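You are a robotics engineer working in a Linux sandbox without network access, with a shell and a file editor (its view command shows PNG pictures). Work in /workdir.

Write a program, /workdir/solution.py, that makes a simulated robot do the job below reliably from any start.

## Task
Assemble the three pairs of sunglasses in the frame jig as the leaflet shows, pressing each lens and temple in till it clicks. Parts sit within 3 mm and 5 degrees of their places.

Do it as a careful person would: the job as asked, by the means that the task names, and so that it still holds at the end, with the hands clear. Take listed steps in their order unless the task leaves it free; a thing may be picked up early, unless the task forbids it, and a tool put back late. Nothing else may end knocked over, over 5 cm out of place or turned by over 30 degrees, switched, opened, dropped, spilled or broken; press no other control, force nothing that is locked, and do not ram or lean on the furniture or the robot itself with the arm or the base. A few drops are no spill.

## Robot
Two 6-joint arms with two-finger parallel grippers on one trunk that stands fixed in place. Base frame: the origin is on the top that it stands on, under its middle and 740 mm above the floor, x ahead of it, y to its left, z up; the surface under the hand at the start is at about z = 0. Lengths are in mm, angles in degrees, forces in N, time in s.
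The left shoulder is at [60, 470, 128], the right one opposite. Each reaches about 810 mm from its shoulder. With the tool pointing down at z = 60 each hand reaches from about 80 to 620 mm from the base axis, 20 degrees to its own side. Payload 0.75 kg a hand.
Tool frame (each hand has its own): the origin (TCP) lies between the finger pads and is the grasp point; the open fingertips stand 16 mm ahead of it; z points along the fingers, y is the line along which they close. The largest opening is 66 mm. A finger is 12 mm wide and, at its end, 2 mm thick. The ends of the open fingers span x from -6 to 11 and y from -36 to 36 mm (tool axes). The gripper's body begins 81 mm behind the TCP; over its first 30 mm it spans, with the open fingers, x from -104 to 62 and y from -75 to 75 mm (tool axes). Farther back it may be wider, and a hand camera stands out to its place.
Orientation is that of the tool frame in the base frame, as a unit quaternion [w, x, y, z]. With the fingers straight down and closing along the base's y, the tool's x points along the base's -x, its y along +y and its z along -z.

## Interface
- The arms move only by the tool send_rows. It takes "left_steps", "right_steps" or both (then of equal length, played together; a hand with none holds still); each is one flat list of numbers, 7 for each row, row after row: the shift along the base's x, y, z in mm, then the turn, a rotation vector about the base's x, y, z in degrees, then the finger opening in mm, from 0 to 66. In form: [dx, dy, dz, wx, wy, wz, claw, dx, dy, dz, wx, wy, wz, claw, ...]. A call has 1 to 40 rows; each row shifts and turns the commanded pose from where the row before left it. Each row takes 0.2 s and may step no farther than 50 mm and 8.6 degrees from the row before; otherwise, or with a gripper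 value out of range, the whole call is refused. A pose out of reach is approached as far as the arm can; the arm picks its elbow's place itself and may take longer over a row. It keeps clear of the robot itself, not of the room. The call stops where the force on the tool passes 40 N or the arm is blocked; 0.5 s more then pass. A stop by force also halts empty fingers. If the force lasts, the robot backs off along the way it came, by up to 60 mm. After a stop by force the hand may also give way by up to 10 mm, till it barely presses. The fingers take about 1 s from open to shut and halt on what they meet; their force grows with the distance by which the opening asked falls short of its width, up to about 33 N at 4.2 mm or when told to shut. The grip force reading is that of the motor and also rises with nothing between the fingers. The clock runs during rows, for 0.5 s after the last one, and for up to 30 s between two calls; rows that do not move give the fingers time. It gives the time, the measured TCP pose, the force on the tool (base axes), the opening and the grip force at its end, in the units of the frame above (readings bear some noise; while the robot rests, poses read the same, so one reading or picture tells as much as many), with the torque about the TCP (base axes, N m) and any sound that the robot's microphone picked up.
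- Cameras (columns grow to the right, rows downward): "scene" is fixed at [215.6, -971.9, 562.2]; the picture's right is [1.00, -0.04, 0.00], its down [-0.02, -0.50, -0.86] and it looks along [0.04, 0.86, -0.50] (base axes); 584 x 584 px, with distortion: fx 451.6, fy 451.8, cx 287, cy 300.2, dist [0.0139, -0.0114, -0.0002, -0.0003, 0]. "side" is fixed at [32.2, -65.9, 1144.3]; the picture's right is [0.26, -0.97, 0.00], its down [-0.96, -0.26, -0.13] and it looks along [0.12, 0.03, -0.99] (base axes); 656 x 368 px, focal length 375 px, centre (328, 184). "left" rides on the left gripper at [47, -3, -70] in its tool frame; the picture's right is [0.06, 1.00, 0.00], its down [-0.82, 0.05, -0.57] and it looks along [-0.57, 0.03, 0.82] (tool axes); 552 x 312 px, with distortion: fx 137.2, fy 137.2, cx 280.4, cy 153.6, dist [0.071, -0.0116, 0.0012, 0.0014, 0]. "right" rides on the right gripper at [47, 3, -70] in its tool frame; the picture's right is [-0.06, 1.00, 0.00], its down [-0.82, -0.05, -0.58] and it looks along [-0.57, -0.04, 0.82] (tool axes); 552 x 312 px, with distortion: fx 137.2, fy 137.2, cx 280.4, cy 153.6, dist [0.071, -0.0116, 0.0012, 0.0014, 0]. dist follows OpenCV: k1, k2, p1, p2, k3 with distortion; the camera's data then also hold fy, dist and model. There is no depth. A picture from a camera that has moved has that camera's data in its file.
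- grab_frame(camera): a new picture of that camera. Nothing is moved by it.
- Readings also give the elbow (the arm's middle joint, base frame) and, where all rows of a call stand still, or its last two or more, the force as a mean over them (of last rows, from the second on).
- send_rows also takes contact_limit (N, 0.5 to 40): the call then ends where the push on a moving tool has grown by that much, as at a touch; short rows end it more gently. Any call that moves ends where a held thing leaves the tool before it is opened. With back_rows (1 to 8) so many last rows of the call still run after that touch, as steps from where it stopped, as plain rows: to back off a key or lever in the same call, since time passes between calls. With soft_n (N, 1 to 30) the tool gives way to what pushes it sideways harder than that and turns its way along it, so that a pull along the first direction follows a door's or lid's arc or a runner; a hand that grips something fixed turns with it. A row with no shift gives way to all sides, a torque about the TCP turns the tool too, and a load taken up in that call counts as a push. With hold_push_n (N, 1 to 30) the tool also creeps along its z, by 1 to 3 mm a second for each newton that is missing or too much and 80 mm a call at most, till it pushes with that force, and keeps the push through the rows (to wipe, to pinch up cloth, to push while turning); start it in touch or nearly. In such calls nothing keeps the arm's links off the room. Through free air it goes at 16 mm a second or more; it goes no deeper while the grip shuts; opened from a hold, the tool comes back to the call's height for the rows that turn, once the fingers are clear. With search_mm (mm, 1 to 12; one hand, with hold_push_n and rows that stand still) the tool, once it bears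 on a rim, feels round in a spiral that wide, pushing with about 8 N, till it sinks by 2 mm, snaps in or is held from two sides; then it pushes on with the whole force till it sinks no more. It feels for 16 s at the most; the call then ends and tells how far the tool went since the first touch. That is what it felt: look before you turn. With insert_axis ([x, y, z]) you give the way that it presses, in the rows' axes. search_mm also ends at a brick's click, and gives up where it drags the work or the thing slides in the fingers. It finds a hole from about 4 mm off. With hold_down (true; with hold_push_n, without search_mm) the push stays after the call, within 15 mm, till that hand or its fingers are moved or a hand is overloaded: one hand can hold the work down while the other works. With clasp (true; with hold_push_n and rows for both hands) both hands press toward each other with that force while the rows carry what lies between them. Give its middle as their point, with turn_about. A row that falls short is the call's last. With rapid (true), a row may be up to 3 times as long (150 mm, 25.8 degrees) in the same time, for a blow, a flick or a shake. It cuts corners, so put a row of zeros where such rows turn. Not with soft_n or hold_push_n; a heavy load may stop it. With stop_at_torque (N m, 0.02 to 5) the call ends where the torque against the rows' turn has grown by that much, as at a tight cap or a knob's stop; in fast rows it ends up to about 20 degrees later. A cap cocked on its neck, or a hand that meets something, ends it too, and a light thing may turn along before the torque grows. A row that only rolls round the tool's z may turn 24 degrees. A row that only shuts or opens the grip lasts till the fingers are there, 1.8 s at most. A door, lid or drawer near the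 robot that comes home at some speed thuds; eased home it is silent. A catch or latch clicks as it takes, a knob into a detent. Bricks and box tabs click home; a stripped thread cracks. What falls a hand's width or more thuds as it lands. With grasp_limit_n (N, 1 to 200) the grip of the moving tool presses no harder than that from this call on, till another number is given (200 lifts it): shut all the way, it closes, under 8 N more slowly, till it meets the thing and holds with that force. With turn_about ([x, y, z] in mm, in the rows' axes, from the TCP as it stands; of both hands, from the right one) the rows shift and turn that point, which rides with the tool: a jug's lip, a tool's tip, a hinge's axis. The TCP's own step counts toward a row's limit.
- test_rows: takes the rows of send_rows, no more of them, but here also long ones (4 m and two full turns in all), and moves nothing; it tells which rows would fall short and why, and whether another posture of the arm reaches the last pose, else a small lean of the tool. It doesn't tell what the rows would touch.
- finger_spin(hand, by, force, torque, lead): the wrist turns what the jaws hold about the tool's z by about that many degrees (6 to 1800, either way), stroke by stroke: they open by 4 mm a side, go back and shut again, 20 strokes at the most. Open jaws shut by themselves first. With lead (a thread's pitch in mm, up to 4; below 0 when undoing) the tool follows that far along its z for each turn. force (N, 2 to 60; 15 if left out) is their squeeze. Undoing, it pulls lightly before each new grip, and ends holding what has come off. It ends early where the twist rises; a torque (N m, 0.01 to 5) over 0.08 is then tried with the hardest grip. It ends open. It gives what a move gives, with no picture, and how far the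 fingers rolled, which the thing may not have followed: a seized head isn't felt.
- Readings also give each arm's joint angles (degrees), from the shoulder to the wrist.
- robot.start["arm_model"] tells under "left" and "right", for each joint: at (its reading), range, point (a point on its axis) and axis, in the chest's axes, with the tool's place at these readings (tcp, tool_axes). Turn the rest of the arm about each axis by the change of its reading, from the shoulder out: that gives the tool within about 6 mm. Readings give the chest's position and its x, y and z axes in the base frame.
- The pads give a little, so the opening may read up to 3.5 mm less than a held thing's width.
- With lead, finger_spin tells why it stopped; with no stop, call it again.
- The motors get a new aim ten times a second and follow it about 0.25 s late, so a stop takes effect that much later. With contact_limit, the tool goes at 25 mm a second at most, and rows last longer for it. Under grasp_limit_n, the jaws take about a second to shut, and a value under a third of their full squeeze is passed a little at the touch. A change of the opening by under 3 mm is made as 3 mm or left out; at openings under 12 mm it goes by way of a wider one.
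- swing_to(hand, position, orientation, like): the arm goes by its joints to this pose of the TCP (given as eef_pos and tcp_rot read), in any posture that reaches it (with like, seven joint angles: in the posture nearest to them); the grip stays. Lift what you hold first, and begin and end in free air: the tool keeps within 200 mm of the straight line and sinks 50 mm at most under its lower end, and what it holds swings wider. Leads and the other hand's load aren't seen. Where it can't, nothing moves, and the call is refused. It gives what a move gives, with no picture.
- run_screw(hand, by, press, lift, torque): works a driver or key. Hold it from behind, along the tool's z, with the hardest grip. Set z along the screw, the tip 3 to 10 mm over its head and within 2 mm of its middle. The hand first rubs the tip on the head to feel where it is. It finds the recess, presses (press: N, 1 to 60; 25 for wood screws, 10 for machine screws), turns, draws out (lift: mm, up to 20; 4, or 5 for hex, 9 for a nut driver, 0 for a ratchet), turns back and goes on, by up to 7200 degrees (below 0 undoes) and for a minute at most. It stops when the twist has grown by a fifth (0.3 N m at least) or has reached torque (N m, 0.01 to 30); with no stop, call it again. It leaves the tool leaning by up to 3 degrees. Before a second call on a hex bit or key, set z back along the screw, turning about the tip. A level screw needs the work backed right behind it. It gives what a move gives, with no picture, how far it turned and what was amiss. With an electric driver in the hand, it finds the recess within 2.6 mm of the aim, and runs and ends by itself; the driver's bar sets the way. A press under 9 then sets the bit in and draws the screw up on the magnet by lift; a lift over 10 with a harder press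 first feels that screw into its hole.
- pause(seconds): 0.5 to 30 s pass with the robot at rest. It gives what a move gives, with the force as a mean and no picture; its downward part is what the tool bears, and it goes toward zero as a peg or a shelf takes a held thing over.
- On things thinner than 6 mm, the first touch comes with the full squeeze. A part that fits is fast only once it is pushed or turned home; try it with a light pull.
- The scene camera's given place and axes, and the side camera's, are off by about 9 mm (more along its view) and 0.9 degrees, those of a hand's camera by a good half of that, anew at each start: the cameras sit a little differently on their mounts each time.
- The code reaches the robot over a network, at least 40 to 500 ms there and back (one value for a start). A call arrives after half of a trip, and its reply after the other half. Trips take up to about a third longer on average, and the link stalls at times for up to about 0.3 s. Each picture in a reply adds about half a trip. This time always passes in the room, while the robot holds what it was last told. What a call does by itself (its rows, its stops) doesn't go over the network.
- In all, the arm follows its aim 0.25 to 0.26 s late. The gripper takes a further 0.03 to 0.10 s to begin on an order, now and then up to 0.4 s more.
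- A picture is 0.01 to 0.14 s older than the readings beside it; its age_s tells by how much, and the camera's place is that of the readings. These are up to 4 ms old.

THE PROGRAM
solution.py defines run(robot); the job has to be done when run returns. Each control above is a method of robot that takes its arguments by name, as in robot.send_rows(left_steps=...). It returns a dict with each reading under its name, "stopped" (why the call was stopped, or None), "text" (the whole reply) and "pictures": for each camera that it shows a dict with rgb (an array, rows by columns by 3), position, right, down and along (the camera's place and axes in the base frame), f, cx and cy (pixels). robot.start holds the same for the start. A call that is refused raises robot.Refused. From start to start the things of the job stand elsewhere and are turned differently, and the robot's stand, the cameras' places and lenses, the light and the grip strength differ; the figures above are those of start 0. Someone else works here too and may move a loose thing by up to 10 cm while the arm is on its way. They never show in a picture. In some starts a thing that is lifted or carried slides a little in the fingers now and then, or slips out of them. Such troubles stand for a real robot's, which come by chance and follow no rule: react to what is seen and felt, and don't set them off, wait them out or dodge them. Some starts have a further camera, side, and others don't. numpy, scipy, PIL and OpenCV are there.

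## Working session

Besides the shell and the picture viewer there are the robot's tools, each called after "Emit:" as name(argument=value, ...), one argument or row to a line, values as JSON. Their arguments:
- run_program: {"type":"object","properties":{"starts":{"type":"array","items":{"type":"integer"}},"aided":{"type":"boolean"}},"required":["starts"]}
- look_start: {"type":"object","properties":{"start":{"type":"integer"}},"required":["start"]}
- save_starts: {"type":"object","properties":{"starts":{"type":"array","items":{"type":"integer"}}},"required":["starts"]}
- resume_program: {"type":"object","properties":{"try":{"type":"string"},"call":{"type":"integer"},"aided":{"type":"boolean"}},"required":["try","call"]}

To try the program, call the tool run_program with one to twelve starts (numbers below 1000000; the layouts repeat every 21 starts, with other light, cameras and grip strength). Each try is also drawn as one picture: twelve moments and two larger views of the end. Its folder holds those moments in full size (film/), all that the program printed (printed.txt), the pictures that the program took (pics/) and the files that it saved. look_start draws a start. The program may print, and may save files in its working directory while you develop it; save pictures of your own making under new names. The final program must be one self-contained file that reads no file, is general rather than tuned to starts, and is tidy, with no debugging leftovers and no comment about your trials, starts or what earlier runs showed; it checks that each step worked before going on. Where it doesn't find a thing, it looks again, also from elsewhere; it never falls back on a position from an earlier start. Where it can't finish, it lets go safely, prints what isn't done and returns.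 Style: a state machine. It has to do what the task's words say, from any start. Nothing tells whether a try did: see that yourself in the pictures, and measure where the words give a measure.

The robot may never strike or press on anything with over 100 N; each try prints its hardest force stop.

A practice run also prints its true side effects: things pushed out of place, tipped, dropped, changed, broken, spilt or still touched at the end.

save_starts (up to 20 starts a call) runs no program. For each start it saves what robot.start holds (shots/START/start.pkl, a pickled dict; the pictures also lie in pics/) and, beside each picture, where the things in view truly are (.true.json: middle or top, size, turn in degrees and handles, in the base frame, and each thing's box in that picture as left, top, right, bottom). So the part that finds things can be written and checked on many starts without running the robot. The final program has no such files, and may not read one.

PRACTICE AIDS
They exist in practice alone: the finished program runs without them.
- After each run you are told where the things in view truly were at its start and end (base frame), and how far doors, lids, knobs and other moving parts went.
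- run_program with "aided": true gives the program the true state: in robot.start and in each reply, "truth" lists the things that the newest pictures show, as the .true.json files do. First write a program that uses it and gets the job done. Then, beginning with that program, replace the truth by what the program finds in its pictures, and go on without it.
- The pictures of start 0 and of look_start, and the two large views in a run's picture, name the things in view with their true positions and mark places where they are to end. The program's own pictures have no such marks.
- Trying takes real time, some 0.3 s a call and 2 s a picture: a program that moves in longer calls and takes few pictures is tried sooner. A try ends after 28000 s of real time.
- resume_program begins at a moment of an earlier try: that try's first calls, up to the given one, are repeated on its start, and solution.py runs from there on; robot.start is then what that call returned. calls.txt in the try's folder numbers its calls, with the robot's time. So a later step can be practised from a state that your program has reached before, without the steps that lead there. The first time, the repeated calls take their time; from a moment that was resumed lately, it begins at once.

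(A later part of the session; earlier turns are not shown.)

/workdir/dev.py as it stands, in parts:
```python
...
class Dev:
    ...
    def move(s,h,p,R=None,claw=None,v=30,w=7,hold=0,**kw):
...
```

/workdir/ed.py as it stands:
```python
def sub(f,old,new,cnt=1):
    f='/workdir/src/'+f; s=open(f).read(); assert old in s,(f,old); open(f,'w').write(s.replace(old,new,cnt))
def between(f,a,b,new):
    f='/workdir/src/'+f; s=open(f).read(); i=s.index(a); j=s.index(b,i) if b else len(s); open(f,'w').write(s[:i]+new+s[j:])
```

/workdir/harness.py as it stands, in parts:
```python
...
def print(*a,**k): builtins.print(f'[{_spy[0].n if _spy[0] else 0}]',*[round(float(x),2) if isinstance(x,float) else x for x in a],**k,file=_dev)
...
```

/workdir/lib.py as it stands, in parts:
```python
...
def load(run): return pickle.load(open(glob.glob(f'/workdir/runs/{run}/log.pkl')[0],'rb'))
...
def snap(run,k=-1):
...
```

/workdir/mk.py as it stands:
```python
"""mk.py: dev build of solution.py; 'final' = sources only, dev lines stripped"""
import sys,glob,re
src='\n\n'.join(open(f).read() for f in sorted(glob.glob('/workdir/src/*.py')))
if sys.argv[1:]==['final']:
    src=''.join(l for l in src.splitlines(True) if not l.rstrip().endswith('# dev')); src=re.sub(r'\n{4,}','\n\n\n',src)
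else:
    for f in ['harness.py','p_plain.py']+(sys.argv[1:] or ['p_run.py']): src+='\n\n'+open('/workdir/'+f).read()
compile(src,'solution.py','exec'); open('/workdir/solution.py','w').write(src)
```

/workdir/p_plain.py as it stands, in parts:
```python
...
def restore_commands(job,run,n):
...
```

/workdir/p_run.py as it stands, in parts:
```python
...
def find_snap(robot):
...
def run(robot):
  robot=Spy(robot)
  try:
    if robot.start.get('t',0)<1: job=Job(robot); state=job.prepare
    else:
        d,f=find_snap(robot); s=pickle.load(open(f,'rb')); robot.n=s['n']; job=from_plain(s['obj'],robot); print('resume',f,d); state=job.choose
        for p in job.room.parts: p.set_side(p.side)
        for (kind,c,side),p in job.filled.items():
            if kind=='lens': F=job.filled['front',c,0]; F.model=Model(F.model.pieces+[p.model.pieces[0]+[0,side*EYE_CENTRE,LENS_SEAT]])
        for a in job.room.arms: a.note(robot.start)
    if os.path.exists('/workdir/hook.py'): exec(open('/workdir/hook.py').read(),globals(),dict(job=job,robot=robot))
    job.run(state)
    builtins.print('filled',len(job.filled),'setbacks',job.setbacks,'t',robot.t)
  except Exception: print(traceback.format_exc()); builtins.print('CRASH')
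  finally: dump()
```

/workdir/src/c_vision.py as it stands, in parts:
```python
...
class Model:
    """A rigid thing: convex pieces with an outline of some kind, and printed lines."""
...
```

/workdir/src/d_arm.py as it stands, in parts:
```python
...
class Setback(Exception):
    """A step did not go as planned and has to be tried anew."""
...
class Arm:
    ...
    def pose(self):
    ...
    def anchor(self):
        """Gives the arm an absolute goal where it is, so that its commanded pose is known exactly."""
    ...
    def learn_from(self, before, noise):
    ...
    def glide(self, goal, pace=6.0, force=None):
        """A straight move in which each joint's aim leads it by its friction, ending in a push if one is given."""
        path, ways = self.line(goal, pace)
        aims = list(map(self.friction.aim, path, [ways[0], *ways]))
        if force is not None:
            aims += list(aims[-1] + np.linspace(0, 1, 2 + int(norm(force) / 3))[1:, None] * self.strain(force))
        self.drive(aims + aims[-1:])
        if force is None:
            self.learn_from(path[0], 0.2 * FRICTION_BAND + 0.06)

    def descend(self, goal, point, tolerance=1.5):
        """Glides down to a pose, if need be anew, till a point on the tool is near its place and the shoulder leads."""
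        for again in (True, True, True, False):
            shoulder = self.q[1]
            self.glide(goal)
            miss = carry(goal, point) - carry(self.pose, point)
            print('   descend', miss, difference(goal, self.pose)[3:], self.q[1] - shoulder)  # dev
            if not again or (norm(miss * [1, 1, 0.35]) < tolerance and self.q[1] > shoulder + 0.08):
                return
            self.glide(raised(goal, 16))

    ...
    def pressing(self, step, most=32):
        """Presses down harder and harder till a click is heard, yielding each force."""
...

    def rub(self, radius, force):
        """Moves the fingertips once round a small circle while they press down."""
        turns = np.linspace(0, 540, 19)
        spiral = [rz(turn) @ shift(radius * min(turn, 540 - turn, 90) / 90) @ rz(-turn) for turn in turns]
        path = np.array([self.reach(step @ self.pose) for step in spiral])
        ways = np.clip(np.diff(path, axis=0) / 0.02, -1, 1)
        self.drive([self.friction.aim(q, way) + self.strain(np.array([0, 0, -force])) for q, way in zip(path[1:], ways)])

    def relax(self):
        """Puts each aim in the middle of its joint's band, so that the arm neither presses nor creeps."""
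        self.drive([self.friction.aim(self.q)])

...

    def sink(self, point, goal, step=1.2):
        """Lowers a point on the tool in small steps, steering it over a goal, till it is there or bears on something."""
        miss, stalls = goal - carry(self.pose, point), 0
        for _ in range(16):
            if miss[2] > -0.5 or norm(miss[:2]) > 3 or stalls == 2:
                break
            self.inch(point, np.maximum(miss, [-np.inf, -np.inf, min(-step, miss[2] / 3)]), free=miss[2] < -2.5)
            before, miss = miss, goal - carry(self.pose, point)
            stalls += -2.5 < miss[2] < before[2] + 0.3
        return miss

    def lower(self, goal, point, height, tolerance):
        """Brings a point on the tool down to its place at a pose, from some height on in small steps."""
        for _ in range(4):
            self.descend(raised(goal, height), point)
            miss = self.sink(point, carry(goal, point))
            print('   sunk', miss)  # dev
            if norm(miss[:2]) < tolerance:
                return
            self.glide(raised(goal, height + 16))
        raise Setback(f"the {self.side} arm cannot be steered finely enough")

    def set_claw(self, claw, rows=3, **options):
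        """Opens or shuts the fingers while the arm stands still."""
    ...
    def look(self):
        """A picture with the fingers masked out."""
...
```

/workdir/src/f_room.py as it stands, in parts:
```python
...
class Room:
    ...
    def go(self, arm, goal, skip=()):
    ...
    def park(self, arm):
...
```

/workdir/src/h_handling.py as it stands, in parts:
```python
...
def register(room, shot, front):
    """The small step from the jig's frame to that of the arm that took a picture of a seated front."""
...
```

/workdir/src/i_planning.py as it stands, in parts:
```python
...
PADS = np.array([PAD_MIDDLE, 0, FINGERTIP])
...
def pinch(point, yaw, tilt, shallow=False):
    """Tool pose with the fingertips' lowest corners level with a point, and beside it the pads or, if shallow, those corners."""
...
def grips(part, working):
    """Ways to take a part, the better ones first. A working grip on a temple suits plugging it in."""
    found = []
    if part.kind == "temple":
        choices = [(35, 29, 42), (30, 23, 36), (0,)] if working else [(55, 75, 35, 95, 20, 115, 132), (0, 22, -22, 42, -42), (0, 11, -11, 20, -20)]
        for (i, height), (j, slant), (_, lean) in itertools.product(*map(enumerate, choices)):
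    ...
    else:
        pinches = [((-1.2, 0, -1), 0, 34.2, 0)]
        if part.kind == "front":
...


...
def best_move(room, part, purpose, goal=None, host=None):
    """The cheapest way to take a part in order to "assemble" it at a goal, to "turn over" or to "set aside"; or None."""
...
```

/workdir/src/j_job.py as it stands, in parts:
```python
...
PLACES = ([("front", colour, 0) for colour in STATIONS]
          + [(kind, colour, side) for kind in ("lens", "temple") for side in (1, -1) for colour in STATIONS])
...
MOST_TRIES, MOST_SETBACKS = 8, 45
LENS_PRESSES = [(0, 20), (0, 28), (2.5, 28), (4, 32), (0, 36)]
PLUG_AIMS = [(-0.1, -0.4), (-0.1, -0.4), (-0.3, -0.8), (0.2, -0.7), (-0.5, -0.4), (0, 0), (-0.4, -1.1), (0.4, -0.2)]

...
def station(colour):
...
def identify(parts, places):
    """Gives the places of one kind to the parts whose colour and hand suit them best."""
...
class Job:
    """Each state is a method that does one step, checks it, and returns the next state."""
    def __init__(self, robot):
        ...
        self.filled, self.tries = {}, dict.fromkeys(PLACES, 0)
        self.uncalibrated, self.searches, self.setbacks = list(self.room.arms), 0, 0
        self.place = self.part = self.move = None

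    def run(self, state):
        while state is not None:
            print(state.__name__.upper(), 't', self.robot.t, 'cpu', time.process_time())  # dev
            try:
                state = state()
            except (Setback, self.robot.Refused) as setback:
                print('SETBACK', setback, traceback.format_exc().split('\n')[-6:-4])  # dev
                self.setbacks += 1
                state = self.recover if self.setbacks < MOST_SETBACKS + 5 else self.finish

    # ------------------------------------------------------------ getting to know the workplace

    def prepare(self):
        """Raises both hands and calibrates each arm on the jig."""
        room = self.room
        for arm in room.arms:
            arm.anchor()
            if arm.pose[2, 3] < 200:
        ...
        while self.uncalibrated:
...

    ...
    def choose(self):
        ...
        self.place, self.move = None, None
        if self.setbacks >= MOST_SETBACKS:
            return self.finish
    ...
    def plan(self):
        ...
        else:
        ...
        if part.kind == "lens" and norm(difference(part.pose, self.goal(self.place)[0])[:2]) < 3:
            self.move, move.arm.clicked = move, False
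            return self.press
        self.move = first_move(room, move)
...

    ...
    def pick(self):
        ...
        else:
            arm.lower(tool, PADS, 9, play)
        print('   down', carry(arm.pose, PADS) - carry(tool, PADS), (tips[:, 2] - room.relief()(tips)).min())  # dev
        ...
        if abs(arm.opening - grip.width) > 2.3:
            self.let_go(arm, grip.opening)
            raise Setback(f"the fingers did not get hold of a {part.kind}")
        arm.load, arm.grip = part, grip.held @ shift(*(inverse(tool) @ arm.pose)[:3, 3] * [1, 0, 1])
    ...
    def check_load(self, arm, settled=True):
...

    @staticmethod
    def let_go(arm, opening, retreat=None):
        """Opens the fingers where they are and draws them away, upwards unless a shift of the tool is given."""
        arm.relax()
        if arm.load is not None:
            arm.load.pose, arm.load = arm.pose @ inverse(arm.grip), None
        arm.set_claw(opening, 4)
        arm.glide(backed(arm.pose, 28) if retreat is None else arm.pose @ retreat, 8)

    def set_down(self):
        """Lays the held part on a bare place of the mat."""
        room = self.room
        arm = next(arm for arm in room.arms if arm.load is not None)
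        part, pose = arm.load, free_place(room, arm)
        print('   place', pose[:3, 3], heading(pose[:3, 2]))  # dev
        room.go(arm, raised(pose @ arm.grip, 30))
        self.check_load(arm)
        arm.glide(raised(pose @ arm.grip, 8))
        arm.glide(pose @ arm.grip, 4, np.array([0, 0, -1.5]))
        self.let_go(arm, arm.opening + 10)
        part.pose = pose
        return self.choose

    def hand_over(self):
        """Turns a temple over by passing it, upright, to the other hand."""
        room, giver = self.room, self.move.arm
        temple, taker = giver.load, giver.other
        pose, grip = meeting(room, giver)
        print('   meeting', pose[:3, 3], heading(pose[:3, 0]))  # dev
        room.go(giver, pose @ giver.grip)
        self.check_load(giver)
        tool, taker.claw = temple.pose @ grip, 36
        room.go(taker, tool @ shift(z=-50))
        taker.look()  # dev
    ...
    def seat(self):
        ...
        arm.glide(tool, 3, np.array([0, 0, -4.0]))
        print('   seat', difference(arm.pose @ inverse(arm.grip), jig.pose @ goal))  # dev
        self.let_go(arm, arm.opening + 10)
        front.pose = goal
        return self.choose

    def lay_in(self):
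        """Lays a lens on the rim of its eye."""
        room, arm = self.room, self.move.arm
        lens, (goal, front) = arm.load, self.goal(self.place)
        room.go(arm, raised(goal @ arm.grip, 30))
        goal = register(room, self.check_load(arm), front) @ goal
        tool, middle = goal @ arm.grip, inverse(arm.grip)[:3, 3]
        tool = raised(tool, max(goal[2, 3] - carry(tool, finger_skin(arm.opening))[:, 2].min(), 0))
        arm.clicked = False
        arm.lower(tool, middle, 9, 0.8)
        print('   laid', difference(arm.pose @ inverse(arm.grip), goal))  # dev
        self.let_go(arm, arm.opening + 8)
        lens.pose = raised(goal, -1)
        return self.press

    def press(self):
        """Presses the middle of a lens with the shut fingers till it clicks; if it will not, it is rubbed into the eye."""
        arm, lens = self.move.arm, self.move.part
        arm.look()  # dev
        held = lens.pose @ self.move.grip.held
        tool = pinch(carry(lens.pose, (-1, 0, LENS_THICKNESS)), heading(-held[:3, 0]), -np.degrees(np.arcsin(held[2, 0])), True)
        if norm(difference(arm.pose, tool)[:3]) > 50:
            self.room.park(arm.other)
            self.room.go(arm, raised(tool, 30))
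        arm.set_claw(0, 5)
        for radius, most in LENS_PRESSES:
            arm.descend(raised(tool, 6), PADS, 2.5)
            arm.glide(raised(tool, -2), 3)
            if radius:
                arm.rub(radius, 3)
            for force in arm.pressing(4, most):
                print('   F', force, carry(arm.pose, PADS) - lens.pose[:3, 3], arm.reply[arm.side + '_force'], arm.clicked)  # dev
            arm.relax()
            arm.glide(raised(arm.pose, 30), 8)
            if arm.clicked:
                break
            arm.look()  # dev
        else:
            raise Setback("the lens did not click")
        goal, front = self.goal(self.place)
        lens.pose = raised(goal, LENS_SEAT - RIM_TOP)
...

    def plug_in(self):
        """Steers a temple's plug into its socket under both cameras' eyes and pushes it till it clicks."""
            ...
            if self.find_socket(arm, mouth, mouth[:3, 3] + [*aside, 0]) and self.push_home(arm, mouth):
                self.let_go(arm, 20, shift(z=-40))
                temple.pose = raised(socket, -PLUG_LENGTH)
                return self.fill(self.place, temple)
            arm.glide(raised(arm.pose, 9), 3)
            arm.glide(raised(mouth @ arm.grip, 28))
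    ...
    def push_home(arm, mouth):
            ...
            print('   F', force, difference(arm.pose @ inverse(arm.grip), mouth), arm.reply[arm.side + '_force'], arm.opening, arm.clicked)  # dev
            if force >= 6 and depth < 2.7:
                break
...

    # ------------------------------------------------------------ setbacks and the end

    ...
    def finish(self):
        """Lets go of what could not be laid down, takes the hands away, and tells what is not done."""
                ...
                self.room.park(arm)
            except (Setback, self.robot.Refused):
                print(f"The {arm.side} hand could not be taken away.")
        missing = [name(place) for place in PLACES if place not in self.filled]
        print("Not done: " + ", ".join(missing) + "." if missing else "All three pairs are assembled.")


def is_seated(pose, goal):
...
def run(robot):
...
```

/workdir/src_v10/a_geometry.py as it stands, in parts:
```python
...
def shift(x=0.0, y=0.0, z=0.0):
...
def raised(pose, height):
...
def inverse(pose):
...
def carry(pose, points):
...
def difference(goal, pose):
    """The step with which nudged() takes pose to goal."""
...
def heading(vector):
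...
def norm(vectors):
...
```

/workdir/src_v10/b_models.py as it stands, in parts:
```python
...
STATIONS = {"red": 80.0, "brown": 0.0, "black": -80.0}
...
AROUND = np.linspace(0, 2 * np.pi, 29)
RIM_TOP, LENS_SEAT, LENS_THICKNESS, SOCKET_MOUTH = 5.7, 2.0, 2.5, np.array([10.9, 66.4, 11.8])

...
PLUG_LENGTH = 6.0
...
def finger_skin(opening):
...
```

```bash
cd /workdir && cp -r src src_v11 && cat > e10.py <<'E'
from ed import *
between('d_arm.py','    def rub(self','    def relax(self','')
sub('j_job.py','LENS_PRESSES = [(0, 20), (0, 28), (2.5, 28), (4, 32), (0, 36)]\n','')
sub('j_job.py','''        arm.relax()
        if arm.load is not None:
            arm.load.pose''','''        if arm.load is not None:
            arm.load.pose''')
sub('j_job.py','''np.array([0, 0, -1.5]))
        self.let_go''','''np.array([0, 0, -1.5]))
        arm.relax()
        self.let_go''')
sub('j_job.py','''jig.pose @ goal))  # dev
''','''jig.pose @ goal))  # dev
        arm.relax()
''')
sub('j_job.py','''            self.let_go(arm, grip.opening)
''','''            arm.relax()
            self.let_go(arm, grip.opening)
''')
between('j_job.py','    def lay_in(self)','    def plug_in(self)','''    def lay_in(self):
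        """Lowers a lens over its eye till the fingertips touch the rim, and lets it go."""
        room, arm = self.room, self.move.arm
        lens, (goal, front) = arm.load, self.goal(self.place)
        room.go(arm, raised(goal @ arm.grip, 30))
        goal = register(room, self.check_load(arm), front) @ goal
        tool, middle = goal @ arm.grip, inverse(arm.grip)[:3, 3]
        tool = raised(tool, goal[2, 3] - carry(tool, finger_skin(arm.opening))[:, 2].min() - 1)
        arm.clicked = False
        arm.lower(tool, middle, 10, 0.8)
        print('   laid', difference(arm.pose @ inverse(arm.grip), goal), carry(arm.pose, finger_skin(arm.opening))[:, 2].min() - goal[2, 3])  # dev
        self.let_go(arm, arm.opening + 8)
        lens.pose, lens.known = raised(goal, -1), True
        return self.press

    def over_lens(self, point, opening):
        """Brings the hand over a point of the lens that lies in its eye; gives the tool's pose at that point."""
        arm, lens = self.move.arm, self.move.part
        held = lens.pose @ self.move.grip.held
        tool = pinch(carry(lens.pose, point), heading(-held[:3, 0]), -np.degrees(np.arcsin(held[2, 0])), True)
        if norm(difference(arm.pose, tool)[:3]) > 50:
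            self.room.park(arm.other)
            self.room.go(arm, raised(tool, 30))
        arm.set_claw(opening, 5)
        return tool

    def press(self):
        """Presses the middle of a lens with the shut fingers till it clicks."""
        arm, lens = self.move.arm, self.move.part
        arm.look()  # dev
        tool = self.over_lens((-1, 0, LENS_THICKNESS), 0)
        for most in (24, 32):
            arm.descend(raised(tool, 6), PADS, 2.5)
            arm.glide(raised(tool, -2), 3)
            for force in arm.pressing(4, most):
                print('   F', force, carry(arm.pose, PADS) - lens.pose[:3, 3], arm.reply[arm.side + '_force'], arm.clicked)  # dev
            arm.relax()
            arm.glide(raised(arm.pose, 30), 8)
            if arm.clicked:
                goal, front = self.goal(self.place)
                lens.pose = raised(goal, LENS_SEAT - RIM_TOP)
                front.model = Model(front.model.pieces + [carry(inverse(front.pose) @ lens.pose, lens.model.pieces[0])])
                return self.fill(self.place, lens)
            arm.look()  # dev
        return self.take_out

    def take_out(self):
        """Takes a lens that will not click, because it lies askew, off the rim again."""
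        arm, lens = self.move.arm, self.move.part
        tool = self.over_lens((-1.2, -3 * lens.side, 1), LENS_WIDTH + 8)
        arm.descend(raised(tool, 9), PADS, 1.2)
        print('   sunk', arm.sink(PADS, carry(tool, PADS) - [0, 0, 1]))  # dev
        arm.set_claw(0, 7)
        print('   shut', arm.opening)  # dev
        if abs(arm.opening - LENS_WIDTH) > 4:
            self.let_go(arm, max(arm.opening + 8, LENS_WIDTH + 8))
            lens.known = False
            raise Setback("a lens does not click")
        arm.load, arm.grip, lens.known = lens, inverse(raised(lens.pose, 1)) @ arm.pose, False
        arm.glide(raised(arm.pose, 30), 8)
        self.check_load(arm, False)
        return self.set_down

''')
sub('i_planning.py','pinches = [((-1.2, 0, -1), 0, 34.2, 0)]','pinches = [((-1.2, 0, -0.5), 0, LENS_WIDTH, 0)]')
sub('b_models.py','RIM_TOP, LENS_SEAT, LENS_THICKNESS, SOCKET_MOUTH = 5.7, 2.0, 2.5, np.array([10.9, 66.4, 11.8])','RIM_TOP, SOCKET_MOUTH = 5.7, np.array([10.9, 66.4, 11.8])\nLENS_SEAT, LENS_THICKNESS, LENS_WIDTH = 2.0, 2.5, 34.2')
sub('j_job.py','if force >= 6 and depth < 2.7:','if force >= 6 and depth < 2.0:')
E
python e10.py && python mk.py && cat > hook.py <<'E'
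globals()['MOST_SETBACKS']=12
def exp(state,job=job,run=job.run):
    restore_commands(job,'039_start33',311); room=job.room; arm=room.arms[1]
    job.place=('lens','red',1); parts=[p for p in room.loose if p.kind=='lens']; job.part=lens=identify(parts,[p for p in PLACES if p[0]=='lens'])[job.place]
    job.move=best_move(room,lens,'assemble',*job.goal(job.place)); lens.pose=shift(0,.3,.3)@raised(job.goal(job.place)[0],-1)
    fill=job.fill
    job.fill=lambda *a:(fill(*a),None)[1]
    run(job.press)
job.run=exp
E
grep -n "def snapshot" -A4 p_run.py | head; python plug.py '03[89]_*' | tail -30
```

```text
2:def snapshot(robot,obj):
3-    n=LOG[-1]['n'] if LOG else robot.n; a=obj.room.arms
4-    pickle.dump(dict(n=n,obj=to_plain(obj)),open(f'snap_{n}.pkl','wb'))
5-    builtins.print(n,robot.t,*a[0].reply['left_eef_pos'],*a[1].reply['right_eef_pos'],file=open('snaps.txt','a'))
6-def find_snap(robot):
== runs/039_start35
543 o(-0.8,0.2,-5.7,2.7,-0.8,-1.9)
552 m(0.1,-0.5,0.5) i(0.2,-0.2,-1.0) i(0.5,0.1,-1.0) i(1.2,0.8,-1.0) F6(1.3,0.3,-4.6) F15(0.5,-0.2,-5.7) => DONE the red pair's left temple
590 m(0.0,-0.2,0.2) i(-0.1,-0.5,-1.0) i(-0.0,-0.2,-3.0) F6(0.5,-0.3,-5.3) F15(1.0,-0.2,-6.6) => DONE the brown pair's left temple
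625 m(-0.3,-0.4,0.1) i(0.6,0.2,-0.1) i(1.1,0.8,-0.9) i(1.4,1.2,-1.0) F6(1.4,1.6,-1.1) => SETBACK the front is not seen in it
683 m(-0.1,0.2,-0.4) i(-0.3,-0.8,0.1) i(-0.3,-0.8,-0.2) i(-0.4,-0.8,-1.0) F6(-0.4,-1.7,-4.5) F15(-0.4,-2.3,-5.7) => DONE the black pair's left temple
742 m(-0.0,-0.2,-0.4) i(-0.3,-0.5,-0.6) i(-0.7,-0.6,-2.5) F6(-0.1,-0.6,-4.3) F15(-0.0,-0.3,-5.2) => DONE the red pair's right temple
776 m(-0.5,-0.2,-0.5) i(-0.2,-0.5,0.3) i(0.1,-0.5,-0.8) i(0.0,-0.5,-1.0) F6(0.6,-1.2,-4.5) F15(0.9,-0.9,-5.6) => DONE the brown pair's right temple
817 m(0.0,0.8,0.1) i(-0.3,-1.3,-0.4) i(0.2,-1.5,-1.3) i(0.5,-1.5,-1.2) F6(0.6,-1.7,-1.4)
834 m(-0.5,-0.5,-0.4) i(0.5,-0.1,1.0) i(-0.3,-0.7,-0.6) i(-0.4,-0.6,-0.7) F6(-0.8,-1.1,-4.3) F18(-0.7,-2.2,-5.7) => DONE the black pair's right temple
== runs/039_start37
660 m(-0.2,-0.0,0.1) i(0.2,-0.3,1.1) i(0.2,-0.0,0.6) i(0.2,0.3,0.5) F6(0.3,0.2,-1.6)
681 m(-0.5,0.1,0.0) i(0.1,-0.2,0.2) i(0.2,-0.4,-1.0) i(0.3,-0.2,-1.1) F6(0.3,-0.1,-4.7) F15(0.5,0.2,-5.5) => DONE the red pair's left temple
724 o(-0.2,-2.6,-7.2,-0.4,-0.5,-0.3)
735 m(-0.1,-0.2,-1.8) i(0.1,-0.3,2.7) i(-0.1,-0.0,1.9) i(0.1,0.2,2.1) F6(0.1,-1.2,-4.0) F18(-0.4,-1.8,-5.3) => DONE the brown pair's left temple
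795 m(-0.4,-0.5,-0.3) i(0.1,0.3,0.3) i(0.6,0.6,0.2) i(1.1,1.1,0.2) F6(-0.1,0.6,-0.7)
813 m(0.4,0.1,0.1) i(-0.3,-1.0,-0.8) i(-0.5,-1.0,-0.9) i(-0.6,-0.9,-1.0) F6(-1.3,-1.3,-1.2)
839 m(-0.1,-0.1,-2.5) i(-0.7,-1.3,2.2) i(-0.7,-1.0,2.1) i(-0.9,-1.6,1.0) F6(-1.1,-1.5,-0.1)
862 m(0.5,0.4,0.1) i(0.1,-1.3,-0.5) i(0.1,-0.4,-0.7) i(0.3,0.3,-1.1) F6(0.3,-0.3,-4.6) F15(0.2,-0.6,-5.6) => DONE the black pair's left temple
917 m(-0.1,-0.2,-1.2) i(0.2,-0.3,2.0) i(0.2,-0.2,1.1) i(-0.2,-0.1,0.4) F6(-0.4,-0.8,-4.6) F18(-0.4,-0.8,-5.6) => DONE the red pair's right temple
953 m(-0.6,-0.5,-0.3) i(0.7,0.6,0.5) i(1.3,1.2,0.7) i(0.2,0.1,-0.4) F6(0.6,0.6,-0.5)
973 m(0.3,0.2,-0.5) i(-0.6,-0.5,1.1) i(-0.5,0.1,0.0) i(-0.9,0.3,-0.3) F6(-0.9,0.3,-4.1) F18(-0.9,-0.4,-5.1) => DONE the brown pair's right temple
1047 o(0.4,-1.1,-7.3,-0.6,-0.8,-5.4)
1055 m(-0.5,0.1,-0.3) i(0.4,-0.8,-0.3) i(0.1,-0.6,-0.5) i(0.0,-0.6,-0.7) F6(-0.4,-1.3,-2.4) => SETBACK the front is not seen in it
 => SETBACK the front is not seen in it
 => SETBACK the front is not seen in it
 => SETBACK the front is not seen in it
 => SETBACK the front is not seen in it
 => SETBACK the front is not seen in it
 => SETBACK the front is not seen in it
```

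Emit:
resume_program(
  try="039_start33",
  call=311,
  aided=true,
)

```text
start 33: the program ran to its end; ended at 623 s after 52 calls; force stops 1, the hardest at 40 N; side effects: none; picture: runs/042_start33/film.png
truly, at the start (base frame, mm): black sunglass front middle [336.0, 223.0, 12.0], turned -175.0 degrees; brown sunglass front middle [459.0, -67.0, 18.0], turned 54.0 degrees; red sunglass front middle [339.0, -4.0, 22.0], turned -79.0 degrees; green left-hand lens middle [430.0, -243.0, 25.0], turned -90.0 degrees; green right-hand lens middle [430.0, -317.0, 25.0], turned -90.0 degrees; orange left-hand lens middle [278.0, -243.0, 25.0], turned -90.0 degrees; orange right-hand lens middle [278.0, -317.0, 25.0], turned -90.0 degrees; grey left-hand lens middle [354.0, -243.0, 25.0], turned -90.0 degrees; grey right-hand lens middle [354.0, -317.0, 25.0], turned -90.0 degrees; black left-hand plug-in temple middle [393.0, -531.0, 4.0], turned -143.0 degrees; black right-hand plug-in temple middle [559.0, -460.0, 3.0], turned -67.0 degrees; brown left-hand plug-in temple middle [247.0, -463.0, 4.0], turned 144.0 degrees; brown right-hand plug-in temple middle [530.0, -334.0, 5.0], turned -61.0 degrees; red left-hand plug-in temple middle [229.0, -161.0, 14.0], turned 89.0 degrees; red right-hand plug-in temple middle [248.0, -382.0, 8.0], turned 118.0 degrees; front rest middle [314.0, 127.0, 9.0], turned -81.0 degrees
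truly, at the end (base frame, mm): black sunglass front middle [276.0, -80.0, 18.0], turned -90.0 degrees; brown sunglass front middle [356.0, -80.0, 18.0], turned -90.0 degrees; red sunglass front middle [436.0, -81.0, 18.0], turned -90.0 degrees; green left-hand lens middle [430.0, -243.0, 25.0], turned -90.0 degrees; green right-hand lens middle [430.0, -317.0, 25.0], turned -90.0 degrees; orange left-hand lens middle [278.0, -243.0, 25.0], turned -90.0 degrees; orange right-hand lens middle [278.0, -317.0, 25.0], turned -90.0 degrees; grey left-hand lens middle [435.0, -52.0, 18.0], turned -87.0 degrees; grey right-hand lens middle [354.0, -317.0, 25.0], turned -90.0 degrees; black left-hand plug-in temple middle [393.0, -531.0, 4.0], turned -143.0 degrees; black right-hand plug-in temple middle [559.0, -460.0, 3.0], turned -67.0 degrees; brown left-hand plug-in temple middle [247.0, -463.0, 4.0], turned 144.0 degrees; brown right-hand plug-in temple middle [530.0, -334.0, 5.0], turned -61.0 degrees; red left-hand plug-in temple middle [184.0, -240.0, 3.0], turned -141.0 degrees; red right-hand plug-in temple middle [248.0, -382.0, 8.0], turned 118.0 degrees; sunglasses leaflet middle [629.0, -80.0, 133.0], turned -90.0 degrees
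CRASH
```

```bash
cd /workdir && python plug.py '03[6789]_*' | grep -oE "F6\([^)]*\).*" | sed -E 's/F6\([^,]*,[^,]*,([^)]*)\)(.*)/\1 \2/' | awk '{d=($0~/DONE/)?"ok":"no"; k=sprintf("%.1f %s",int($1*2)/2,d); c[k]++} END{for(k in c) print k,c[k]}' | sort -n
```

```text
-6.0 ok 1
-5.5 ok 2
-5.0 ok 15
-4.5 ok 43
-4.0 ok 39
-3.5 ok 3
-3.0 ok 2
-2.0 no 1
-1.5 no 6
-1.0 no 8
-0.5 no 16
-0.0 no 8
0.5 no 1
```

```bash
cd /workdir && cut -c1-200 runs/042_start33/dev.txt | tail -60
```

```text
[383] resume /workdir/runs/039_start33/snap_383.pkl 38.23
[311] PRESS t 552.0 cpu 0.58
[314]    descend [0.07 2.71 5.68] [ 0.43 -0.57 -0.02] 0.3
[316]    descend [-0.17 -0.16 -0.08] [ 0.36  0.03 -0.03] -0.13
[318]    descend [1.48 1.75 5.88] [ 0.66 -0.52  0.32] 0.62
[320]    descend [2.18 1.93 5.77] [ 0.55 -0.52  0.08] 0.97
[322]    F 4 [-1.69  1.52  3.68] [6.2, 6.0, 18.2] False
[323]    F 8 [-1.61  1.55  3.67] [7.7, 6.9, 21.8] False
[324]    F 12 [-1.61  1.57  3.68] [7.9, 7.7, 25.0] False
[325]    F 16 [-1.58  1.57  3.78] [6.2, 5.6, 24.0] False
[326]    F 20 [-1.8   1.35  3.77] [-0.5, 0.4, 24.5] False
[327]    F 24 [-1.89  1.24  3.77] [11.5, 11.3, 32.4] False
[331]    descend [0.15 0.28 5.86] [ 0.43 -0.44  0.18] 2.31
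[333]    F 4 [-0.04  2.43  3.09] [4.8, 4.7, 16.6] False
[334]    F 8 [-0.02  2.46  3.1 ] [-2.5, -1.8, 16.1] False
[335]    F 12 [-0.03  2.45  3.09] [5.1, 5.6, 19.8] False
[336]    F 16 [-0.03  2.35  3.09] [6.2, 6.7, 24.3] False
[337]    F 20 [-0.04  2.35  3.09] [6.1, 6.1, 26.6] False
[338]    F 24 [-0.03  2.25  3.09] [12.6, 12.4, 32.8] False
[339]    F 28 [-0.13  2.25  3.09] [11.1, 13.1, 33.1] False
[340]    >> t=589.9 stopped in row 2 (right hand): the force on the tool passed its limit at 40 N (the readings are from after the stop); the commanded pose is now the measured one
[343] TAKE_OUT t 592.5 cpu 0.89
[345]    descend [-1.41 -1.44 -6.26] [-0.87  0.4   0.08] 1.2
[347]    descend [ 0.57 -1.14 -4.12] [-0.5   0.19 -0.04] 1.2
[349]    descend [ 0.97 -1.97 -2.27] [-0.6   0.62 -0.1 ] 0.73
[351]    descend [ 0.57  0.06 -0.5 ] [-0.09  0.14 -0.03] 1.26
[358]    sunk [-0.23 -0.41 -0.92]
[359]    shut 0.0
[361] SETBACK a lens does not click ['  File "solution.py", line 1718, in run', '    state = state()']
[361] RECOVER t 620.2 cpu 1.05
[363] CHOOSE t 622.6 cpu 1.06
[363] Traceback (most recent call last):
  File "solution.py", line 2244, in run
    job.run(state)
    ~~~~~~~^^^^^^^
  File "<string>", line 8, in exp
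  File "solution.py", line 1718, in run
    state = state()
  File "solution.py", line 1811, in choose
    snapshot(self.robot, self)  # dev
    ~~~~~~~~^^^^^^^^^^^^^^^^^^
  File "solution.py", line 2224, in snapshot
    pickle.dump(dict(n=n,obj=to_plain(obj)),open(f'snap_{n}.pkl','wb'))
    ~~~~~~~~~~~^^^^^^^^^^^^^^^^^^^^^^^^^^^^^^^^^^^^^^^^^^^^^^^^^^^^^^^^
_pickle.PicklingError: Can't pickle <function exp at 0x7f9a4f124a40>: import of module '<run_path>' failed

[363] cpu 1.07 t 622.6
```

```bash
cd /workdir && python - <<'E'
s=open('p_run.py').read()
s=s.replace("""        d,f=find_snap(robot); s=""","""        d,f=find_snap(robot)
        if os.path.exists('/workdir/snap.txt'): f=open('/workdir/snap.txt').read().strip()
        s=""")
s=s.replace("    job.run(state)","    (globals().get('EXPERIMENT') or job.run)(state)")
open('p_run.py','w').write(s)
E
cat > e11.py <<'E'
from ed import *
sub('j_job.py','''            arm.glide(raised(tool, -2), 3)
            for force''','''            arm.glide(raised(tool, -2), 3, np.zeros(3))
            for force''')
sub('j_job.py',"print('   F', force, carry(arm.pose, PADS) - lens.pose[:3, 3],","print('   F', force, carry(arm.pose, PADS) - carry(tool, PADS),")
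sub('j_job.py','''        arm.set_claw(0, 7)
        print('   shut', arm.opening)  # dev
        if abs(arm.opening - LENS_WIDTH)''','''        arm.look()  # dev
        arm.set_claw(0, 7)
        arm.look()  # dev
        print('   shut', arm.opening)  # dev
        if abs(arm.opening - LENS_WIDTH)''')
E
python e11.py; python mk.py; echo /workdir/runs/039_start33/snap_288.pkl > snap.txt; cat > hook.py <<'E'
globals()['MOST_SETBACKS']=12
def exp(state,job=job):
    restore_commands(job,'039_start33',311); room=job.room; arm=room.arms[1]
    job.place=('lens','red',1); parts=[p for p in room.loose if p.kind=='lens']; job.part=lens=identify(parts,[p for p in PLACES if p[0]=='lens'])[job.place]
    for c in STATIONS:
        if ('front',c,0) not in job.filled: job.fill(('front',c,0),min(room.loose,key=lambda p:norm(p.pose[:3,3]-station(c)[:3,3])))
    job.move=best_move(room,lens,'assemble',*job.goal(job.place)); lens.pose=shift(0,.3,.3)@raised(job.goal(job.place)[0],-1)
    fill=Job.fill
    Job.fill=lambda *a:(fill(*a),None)[1]
    job.run(job.press)
globals()['EXPERIMENT']=exp
E
```

```text
(no output)
```

Emit:
resume_program(
  try="039_start33",
  call=311,
  aided=true,
)

```text
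start 33: the program ran to its end; ended at 552 s after 0 calls; force stops 0; side effects: none; picture: runs/043_start33/film.png
truly, at the start (base frame, mm): black sunglass front middle [336.0, 223.0, 12.0], turned -175.0 degrees; brown sunglass front middle [459.0, -67.0, 18.0], turned 54.0 degrees; red sunglass front middle [339.0, -4.0, 22.0], turned -79.0 degrees; green left-hand lens middle [430.0, -243.0, 25.0], turned -90.0 degrees; green right-hand lens middle [430.0, -317.0, 25.0], turned -90.0 degrees; orange left-hand lens middle [278.0, -243.0, 25.0], turned -90.0 degrees; orange right-hand lens middle [278.0, -317.0, 25.0], turned -90.0 degrees; grey left-hand lens middle [354.0, -243.0, 25.0], turned -90.0 degrees; grey right-hand lens middle [354.0, -317.0, 25.0], turned -90.0 degrees; black left-hand plug-in temple middle [393.0, -531.0, 4.0], turned -143.0 degrees; black right-hand plug-in temple middle [559.0, -460.0, 3.0], turned -67.0 degrees; brown left-hand plug-in temple middle [247.0, -463.0, 4.0], turned 144.0 degrees; brown right-hand plug-in temple middle [530.0, -334.0, 5.0], turned -61.0 degrees; red left-hand plug-in temple middle [229.0, -161.0, 14.0], turned 89.0 degrees; red right-hand plug-in temple middle [248.0, -382.0, 8.0], turned 118.0 degrees; front rest middle [314.0, 127.0, 9.0], turned -81.0 degrees
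truly, at the end (base frame, mm): black sunglass front middle [276.0, -80.0, 18.0], turned -90.0 degrees; brown sunglass front middle [356.0, -80.0, 18.0], turned -90.0 degrees; red sunglass front middle [435.0, -80.0, 18.0], turned -90.0 degrees; green left-hand lens middle [430.0, -243.0, 25.0], turned -90.0 degrees; green right-hand lens middle [430.0, -317.0, 25.0], turned -90.0 degrees; orange left-hand lens middle [278.0, -243.0, 25.0], turned -90.0 degrees; orange right-hand lens middle [278.0, -317.0, 25.0], turned -90.0 degrees; grey left-hand lens middle [433.0, -50.0, 18.0], turned -99.0 degrees; grey right-hand lens middle [354.0, -317.0, 25.0], turned -90.0 degrees; black left-hand plug-in temple middle [393.0, -531.0, 4.0], turned -143.0 degrees; black right-hand plug-in temple middle [559.0, -460.0, 3.0], turned -67.0 degrees; brown left-hand plug-in temple middle [247.0, -463.0, 4.0], turned 144.0 degrees; brown right-hand plug-in temple middle [530.0, -334.0, 5.0], turned -61.0 degrees; red left-hand plug-in temple middle [184.0, -240.0, 3.0], turned -141.0 degrees; red right-hand plug-in temple middle [248.0, -382.0, 8.0], turned 118.0 degrees; sunglasses leaflet middle [629.0, -80.0, 133.0], turned -90.0 degrees
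CRASH
```

```bash
cd /workdir && cut -c1-200 runs/043_start33/dev.txt | tail -70
```

```text
[0] Traceback (most recent call last):
  File "solution.py", line 2242, in run
    s=pickle.load(open(f,'rb')); robot.n=s['n']; job=from_plain(s['obj'],robot); print('resume',f,d); state=job.choose
                  ~~~~^^^^^^^^
FileNotFoundError: [Errno 2] No such file or directory: '/workdir/runs/039_start33/snap_288.pkl'

[0] cpu 0.35 t 552.0
```

```bash
cd /workdir && ls runs/039_start33/snap_2[78]* ; echo /workdir/runs/039_start33/snap_287.pkl > snap.txt
```

```text
runs/039_start33/snap_280.pkl
runs/039_start33/snap_287.pkl
```

Emit:
resume_program(
  try="039_start33",
  call=311,
  aided=true,
)

```text
start 33: the program ran to its end; ended at 682 s after 90 calls; force stops 1, the hardest at 40 N; side effects: none; picture: runs/044_start33/film.png
truly, at the start (base frame, mm): black sunglass front middle [336.0, 223.0, 12.0], turned -175.0 degrees; brown sunglass front middle [459.0, -67.0, 18.0], turned 54.0 degrees; red sunglass front middle [339.0, -4.0, 22.0], turned -79.0 degrees; green left-hand lens middle [430.0, -243.0, 25.0], turned -90.0 degrees; green right-hand lens middle [430.0, -317.0, 25.0], turned -90.0 degrees; orange left-hand lens middle [278.0, -243.0, 25.0], turned -90.0 degrees; orange right-hand lens middle [278.0, -317.0, 25.0], turned -90.0 degrees; grey left-hand lens middle [354.0, -243.0, 25.0], turned -90.0 degrees; grey right-hand lens middle [354.0, -317.0, 25.0], turned -90.0 degrees; black left-hand plug-in temple middle [393.0, -531.0, 4.0], turned -143.0 degrees; black right-hand plug-in temple middle [559.0, -460.0, 3.0], turned -67.0 degrees; brown left-hand plug-in temple middle [247.0, -463.0, 4.0], turned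 144.0 degrees; brown right-hand plug-in temple middle [530.0, -334.0, 5.0], turned -61.0 degrees; red left-hand plug-in temple middle [229.0, -161.0, 14.0], turned 89.0 degrees; red right-hand plug-in temple middle [248.0, -382.0, 8.0], turned 118.0 degrees; front rest middle [314.0, 127.0, 9.0], turned -81.0 degrees
truly, at the end (base frame, mm): black sunglass front middle [276.0, -80.0, 18.0], turned -90.0 degrees; brown sunglass front middle [356.0, -80.0, 18.0], turned -90.0 degrees; red sunglass front middle [436.0, -80.0, 18.0], turned -90.0 degrees; green left-hand lens middle [430.0, -243.0, 25.0], turned -90.0 degrees; green right-hand lens middle [430.0, -317.0, 25.0], turned -90.0 degrees; orange left-hand lens middle [278.0, -243.0, 25.0], turned -90.0 degrees; orange right-hand lens middle [278.0, -317.0, 25.0], turned -90.0 degrees; grey left-hand lens middle [435.0, -45.0, 15.0], turned -89.0 degrees; grey right-hand lens middle [354.0, -317.0, 25.0], turned -90.0 degrees; black left-hand plug-in temple middle [393.0, -531.0, 4.0], turned -143.0 degrees; black right-hand plug-in temple middle [559.0, -460.0, 3.0], turned -67.0 degrees; brown left-hand plug-in temple middle [247.0, -463.0, 4.0], turned 144.0 degrees; brown right-hand plug-in temple middle [530.0, -334.0, 5.0], turned -61.0 degrees; red left-hand plug-in temple middle [184.0, -240.0, 3.0], turned -141.0 degrees; red right-hand plug-in temple middle [248.0, -382.0, 8.0], turned 118.0 degrees; sunglasses leaflet middle [629.0, -80.0, 133.0], turned -90.0 degrees
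filled 4 setbacks 0 t 681.5
```

```bash
cd /workdir && cut -c1-170 runs/044_start33/dev.txt | tail -78
```

```text
[287] resume /workdir/runs/039_start33/snap_287.pkl 38.23
[311] PRESS t 552.0 cpu 0.53
[314]    descend [-1.55  0.56  0.49] [ 0.01  0.22 -0.05] -0.11
[316]    descend [-0.35 -0.81  0.32] [ 0.11 -0.05 -0.15] 1.17
[318]    F 4 [ 0.44  0.82 -0.42] [5.3, 4.6, 12.7] False
[319]    F 8 [ 0.44  0.76 -0.31] [6.7, 6.9, 14.1] False
[320]    F 12 [ 0.35  0.66 -0.32] [10.9, 9.4, 18.0] False
[321]    F 16 [ 0.36  0.69 -0.31] [6.0, 7.6, 19.9] False
[322]    F 20 [ 0.26  0.48 -0.31] [14.5, 14.7, 25.8] False
[323]    F 24 [ 0.18  0.47 -0.3 ] [6.3, 7.2, 27.2] False
[327]    descend [ 0.61 -1.08  0.43] [-0.15 -0.29 -0.09] 1.37
[329]    F 4 [ 0.32  0.35 -0.39] [6.3, 3.9, 9.9] False
[330]    F 8 [ 0.31  0.28 -0.39] [8.5, 7.3, 14.8] False
[331]    F 12 [ 0.33  0.29 -0.38] [3.3, 2.6, 14.7] False
[332]    F 16 [ 0.32  0.17 -0.39] [1.8, 1.4, 18.2] False
[333]    F 20 [ 0.22  0.07 -0.39] [9.1, 8.4, 23.1] False
[334]    F 24 [ 0.12 -0.04 -0.39] [4.7, 5.5, 26.0] False
[335]    >> t=583.5 stopped in row 3 (right hand): the force on the tool passed its limit at 40 N (the readings are from after the stop); the commanded pose is now the me
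[338] TAKE_OUT t 586.2 cpu 0.78
[340]    descend [ -0.9   -2.59 -11.4 ] [-0.99  0.81 -0.03] 0.41
[342]    descend [-0.19 -1.12 -4.63] [-0.37  0.39 -0.3 ] 0.61
[344]    descend [ 1.13 -1.04 -2.01] [-0.52 -0.03  0.13] 0.46
[346]    descend [ 0.21 -0.03 -2.39] [-0.09  0.04 -0.03] 0.87
[356]    sunk [-1.14 -1.35 -0.88]
[359]    shut 34.3
[361]    in hand 361 1.0 0.98 26 34.3 [ 0.09  0.12  0.92  0.47  2.7  -1.38]
[361] SET_DOWN t 615.0 cpu 1.01
[361]    place [-200. -175.    0.] 0.0
[364]    in hand 364 0.99 0.8 38 34.3 [ 0.08 -0.42 -0.39 -0.64  4.38 -3.78]
[369] CHOOSE t 628.3 cpu 2.56
[369] INSPECT t 628.3 cpu 2.56
[373]    inspect red lens 1 [371, 373] 0.66 [-204.97 -179.13    2.22] moved 7.2
[373]    known 0.38 2.0 1
[373] CHOOSE t 638.8 cpu 3.23
[373] PLAN t 638.8 cpu 3.23
[373]    for the red pair's left lens : assemble red lens 1 [-204.97 -179.13    2.22] right cost 0.8 open 46.2 [-1.2   1.72 17.82] [ 0.    0.21 -0.98] []
[373] PICK t 638.8 cpu 3.26
[375]    hover 375 1.0 49 [ 0.14  0.14 -0.56 -0.75 -0.89  0.3 ]
[376]    descend [1.32 1.97 2.56] [ 0.32 -0.19 -0.21] 3.25
[378]    descend [-0.15  0.99  0.93] [0.07 0.1  0.  ] 3.2
[379]    down [ 0.64 -0.72 -0.3 ] -0.15
[380]    shut 34.3
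[382]    in hand 382 0.99 1.0 38 34.3 [-0.57 -0.29  0.91 -0.25  0.68  0.59]
[382] LAY_IN t 655.4 cpu 3.7
[384]    in hand 384 0.98 0.95 26 34.3 [ 0.32 -0.35 -0.09 -0.34 -0.66  1.17]
[384]    front 384 0.9 172 [ 0.35  0.52 -0.03 -0.14 -0.01 -0.15]
[385]    descend [0.65 0.86 2.83] [ 0.21 -0.07  0.02] 1.52
[390]    sunk [ 0.04  0.36 -1.28]
[390]    laid [-0.04 -0.36  1.27 -0.22  0.07 -0.19] 0.28
[392] PRESS t 669.3 cpu 3.85
[395]    descend [-0.18 -0.34 -0.73] [-0.23  0.18 -0.07] 0.65
[397]    F 4 [ 1.28  1.27 -1.14] [1.5, 1.2, 11.9] False
[398]    F 8 [ 1.1   1.05 -1.64] [8.1, 6.6, 16.0] False
[399]    >> t=678.9 heard: snap
[399]    F 12 [ 0.78  0.93 -2.15] [2.9, 3.9, 16.4] True
[401] DONE the red pair's left lens
[401] cpu 3.92 t 681.5
```

```bash
cd /workdir && rm snap.txt && cat > e12.py <<'E'
from ed import *
# arm: no learning while the command is uncertain; anchor before fine moves; patience in free picks
sub('d_arm.py','''        if force is None:
            self.learn_from(path[0]''','''        if force is None and not self.adrift:
            self.learn_from(path[0]''')
sub('d_arm.py','''        for again in (True, True, True, False):
            shoulder''','''        if self.adrift:
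            self.anchor()
        for again in (True, True, True, False):
            shoulder''')
sub('d_arm.py','def sink(self, point, goal, step=1.2):','def sink(self, point, goal, patience=2):')
sub('d_arm.py','or stalls == 2:','or stalls == patience:')
sub('d_arm.py','min(-step, miss[2] / 3)','min(-1.2, miss[2] / 3)')
sub('d_arm.py','def lower(self, goal, point, height, tolerance):','def lower(self, goal, point, height, tolerance, patience=2):')
sub('d_arm.py','miss = self.sink(point, carry(goal, point))','miss = self.sink(point, carry(goal, point), patience)')
sub('j_job.py','arm.lower(tool, PADS, 9, play)','arm.lower(tool, PADS, 9, play, 4)')
between('j_job.py','    def run(self, state):','    # ------------------------------------------------------------ getting','''    def run(self, state):
        while state != self.finish:
            print(state.__name__.upper(), 't', self.robot.t, 'cpu', time.process_time())  # dev
            try:
                state = state()
            except Exception as trouble:
                print('SETBACK', trouble, traceback.format_exc().split('\\n')[-6:-4] if isinstance(trouble, Setback) else traceback.format_exc())  # dev
                self.setbacks.append(trouble)
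                state = self.recover if len(self.setbacks) < MOST_SETBACKS + 5 else self.finish
        self.finish()

''')
sub('j_job.py','list(self.room.arms), 0, 0','list(self.room.arms), 0, []')
sub('j_job.py','if self.setbacks >= MOST_SETBACKS:','if len(self.setbacks) >= MOST_SETBACKS:')
sub('j_job.py','''            self.move, move.arm.clicked = move, False
''','''            self.move = move
''')
sub('j_job.py','''            arm.relax()
            arm.glide(raised(arm.pose, 30), 8)
            if arm.clicked:
                goal, front = self.goal(self.place)
                lens.pose = raised(goal, LENS_SEAT - RIM_TOP)
                front.model = Model(front.model.pieces + [carry(inverse(front.pose) @ lens.pose, lens.model.pieces[0])])
                return self.fill(self.place, lens)
''','''            if arm.clicked:
                return self.withdraw
            arm.relax()
            arm.glide(raised(arm.pose, 30), 8)
''')
sub('j_job.py','''        arm, lens = self.move.arm, self.move.part
        arm.look()  # dev
        tool = self.over_lens((-1,''','''        arm = self.move.arm
        arm.look()  # dev
        tool = self.over_lens((-1,''')
sub('j_job.py','''        return self.take_out
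''','''        return self.withdraw if arm.clicked else self.take_out
''')
sub('j_job.py','''                self.let_go(arm, 20, shift(z=-40))
                temple.pose = raised(socket, -PLUG_LENGTH)
                return self.fill(self.place, temple)
''','''                return self.withdraw
''')
between('j_job.py','    @staticmethod\n    def push_home','    # ------------------------------------------------------------ setbacks','''    @staticmethod
    def push_home(arm, mouth):
        """Pushes lightly till the plug has sunk in, and only then hard; tells whether it clicked."""
        def is_in():
            return (arm.pose @ inverse(arm.grip))[2, 3] < mouth[2, 3] - 2

        for _ in range(3):
            for force in arm.pressing(3):
                print('   F', force, difference(arm.pose @ inverse(arm.grip), mouth), arm.reply[arm.side + '_force'], arm.opening, arm.clicked)  # dev
                if force >= 6 and not is_in():
                    break
            if arm.clicked:
                break
            arm.relax()
            if not is_in():
                break
        return arm.clicked

    def withdraw(self):
        """Takes the hand off a lens or a temple that has clicked."""
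        arm, part, (goal, front) = self.move.arm, self.move.part, self.goal(self.place)
        arm.relax()
        if part.kind == "temple":
            self.let_go(arm, 20, shift(z=-40))
            part.pose = raised(goal, -PLUG_LENGTH)
        else:
            arm.glide(raised(arm.pose, 30), 8)
            part.pose = raised(goal, LENS_SEAT - RIM_TOP)
            front.model = Model(front.model.pieces + [carry(inverse(front.pose) @ part.pose, part.model.pieces[0])])
        arm.clicked = False
        return self.fill(self.place, part)

''')
sub('j_job.py','''        room = self.room
        for arm in room.arms:
            arm.set_claw(arm.claw)''','''        if self.move is not None and self.move.purpose == "assemble" and self.move.part.kind != "front" and self.move.arm.clicked:
            return self.withdraw
        room = self.room
        for arm in room.arms:
            arm.set_claw(arm.claw)''')
sub('j_job.py','''            except (Setback, self.robot.Refused):
                print(f"The {arm.side} hand could not be taken away.")''','''            except Exception as trouble:
                print(f"The {arm.side} hand could not be taken away: {trouble}.")''')
sub('j_job.py','''        print("Not done: " + ", ".join(missing) + "." if missing else "All three pairs are assembled.")''','''        print("Not done: " + ", ".join(missing) + "." if missing else "All three pairs are assembled.")
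        if self.setbacks:
            print("Setbacks on the way: " + "; ".join(map(str, self.setbacks)) + ".")''')
E
python e12.py && sed -i "s/'setbacks',job.setbacks/'setbacks',len(job.setbacks)/" p_run.py && grep -n "clicked" src/*.py | cut -c1-150
```

```text
src/d_arm.py:78:        self.claw, self.load, self.grip, self.other, self.clicked = OPEN, None, np.eye(4), None, False
src/d_arm.py:96:        self.clicked |= any(sound in str(reply.get("heard")) for sound in ("snap", "click"))
src/d_arm.py:231:            if self.clicked or not self.play(self.paced([base + self.strain(np.array([0, 0, -force]))] * 3)):
src/j_job.py:314:        arm.clicked = False
src/j_job.py:341:                print('   F', force, carry(arm.pose, PADS) - carry(tool, PADS), arm.reply[arm.side + '_force'], arm.clicked)  # dev
src/j_job.py:342:            if arm.clicked:
src/j_job.py:347:        return self.withdraw if arm.clicked else self.take_out
src/j_job.py:374:        arm.other.claw, arm.clicked = OPEN, False
src/j_job.py:413:        """Pushes lightly till the plug has sunk in, and only then hard; tells whether it clicked."""
src/j_job.py:419:                print('   F', force, difference(arm.pose @ inverse(arm.grip), mouth), arm.reply[arm.side + '_force'], arm.opening, ar
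src/j_job.py:422:            if arm.clicked:
src/j_job.py:427:        return arm.clicked
src/j_job.py:430:        """Takes the hand off a lens or a temple that has clicked."""
src/j_job.py:440:        arm.clicked = False
src/j_job.py:449:        if self.move is not None and self.move.purpose == "assemble" and self.move.part.kind != "front" and self.move.arm.clicked:
```

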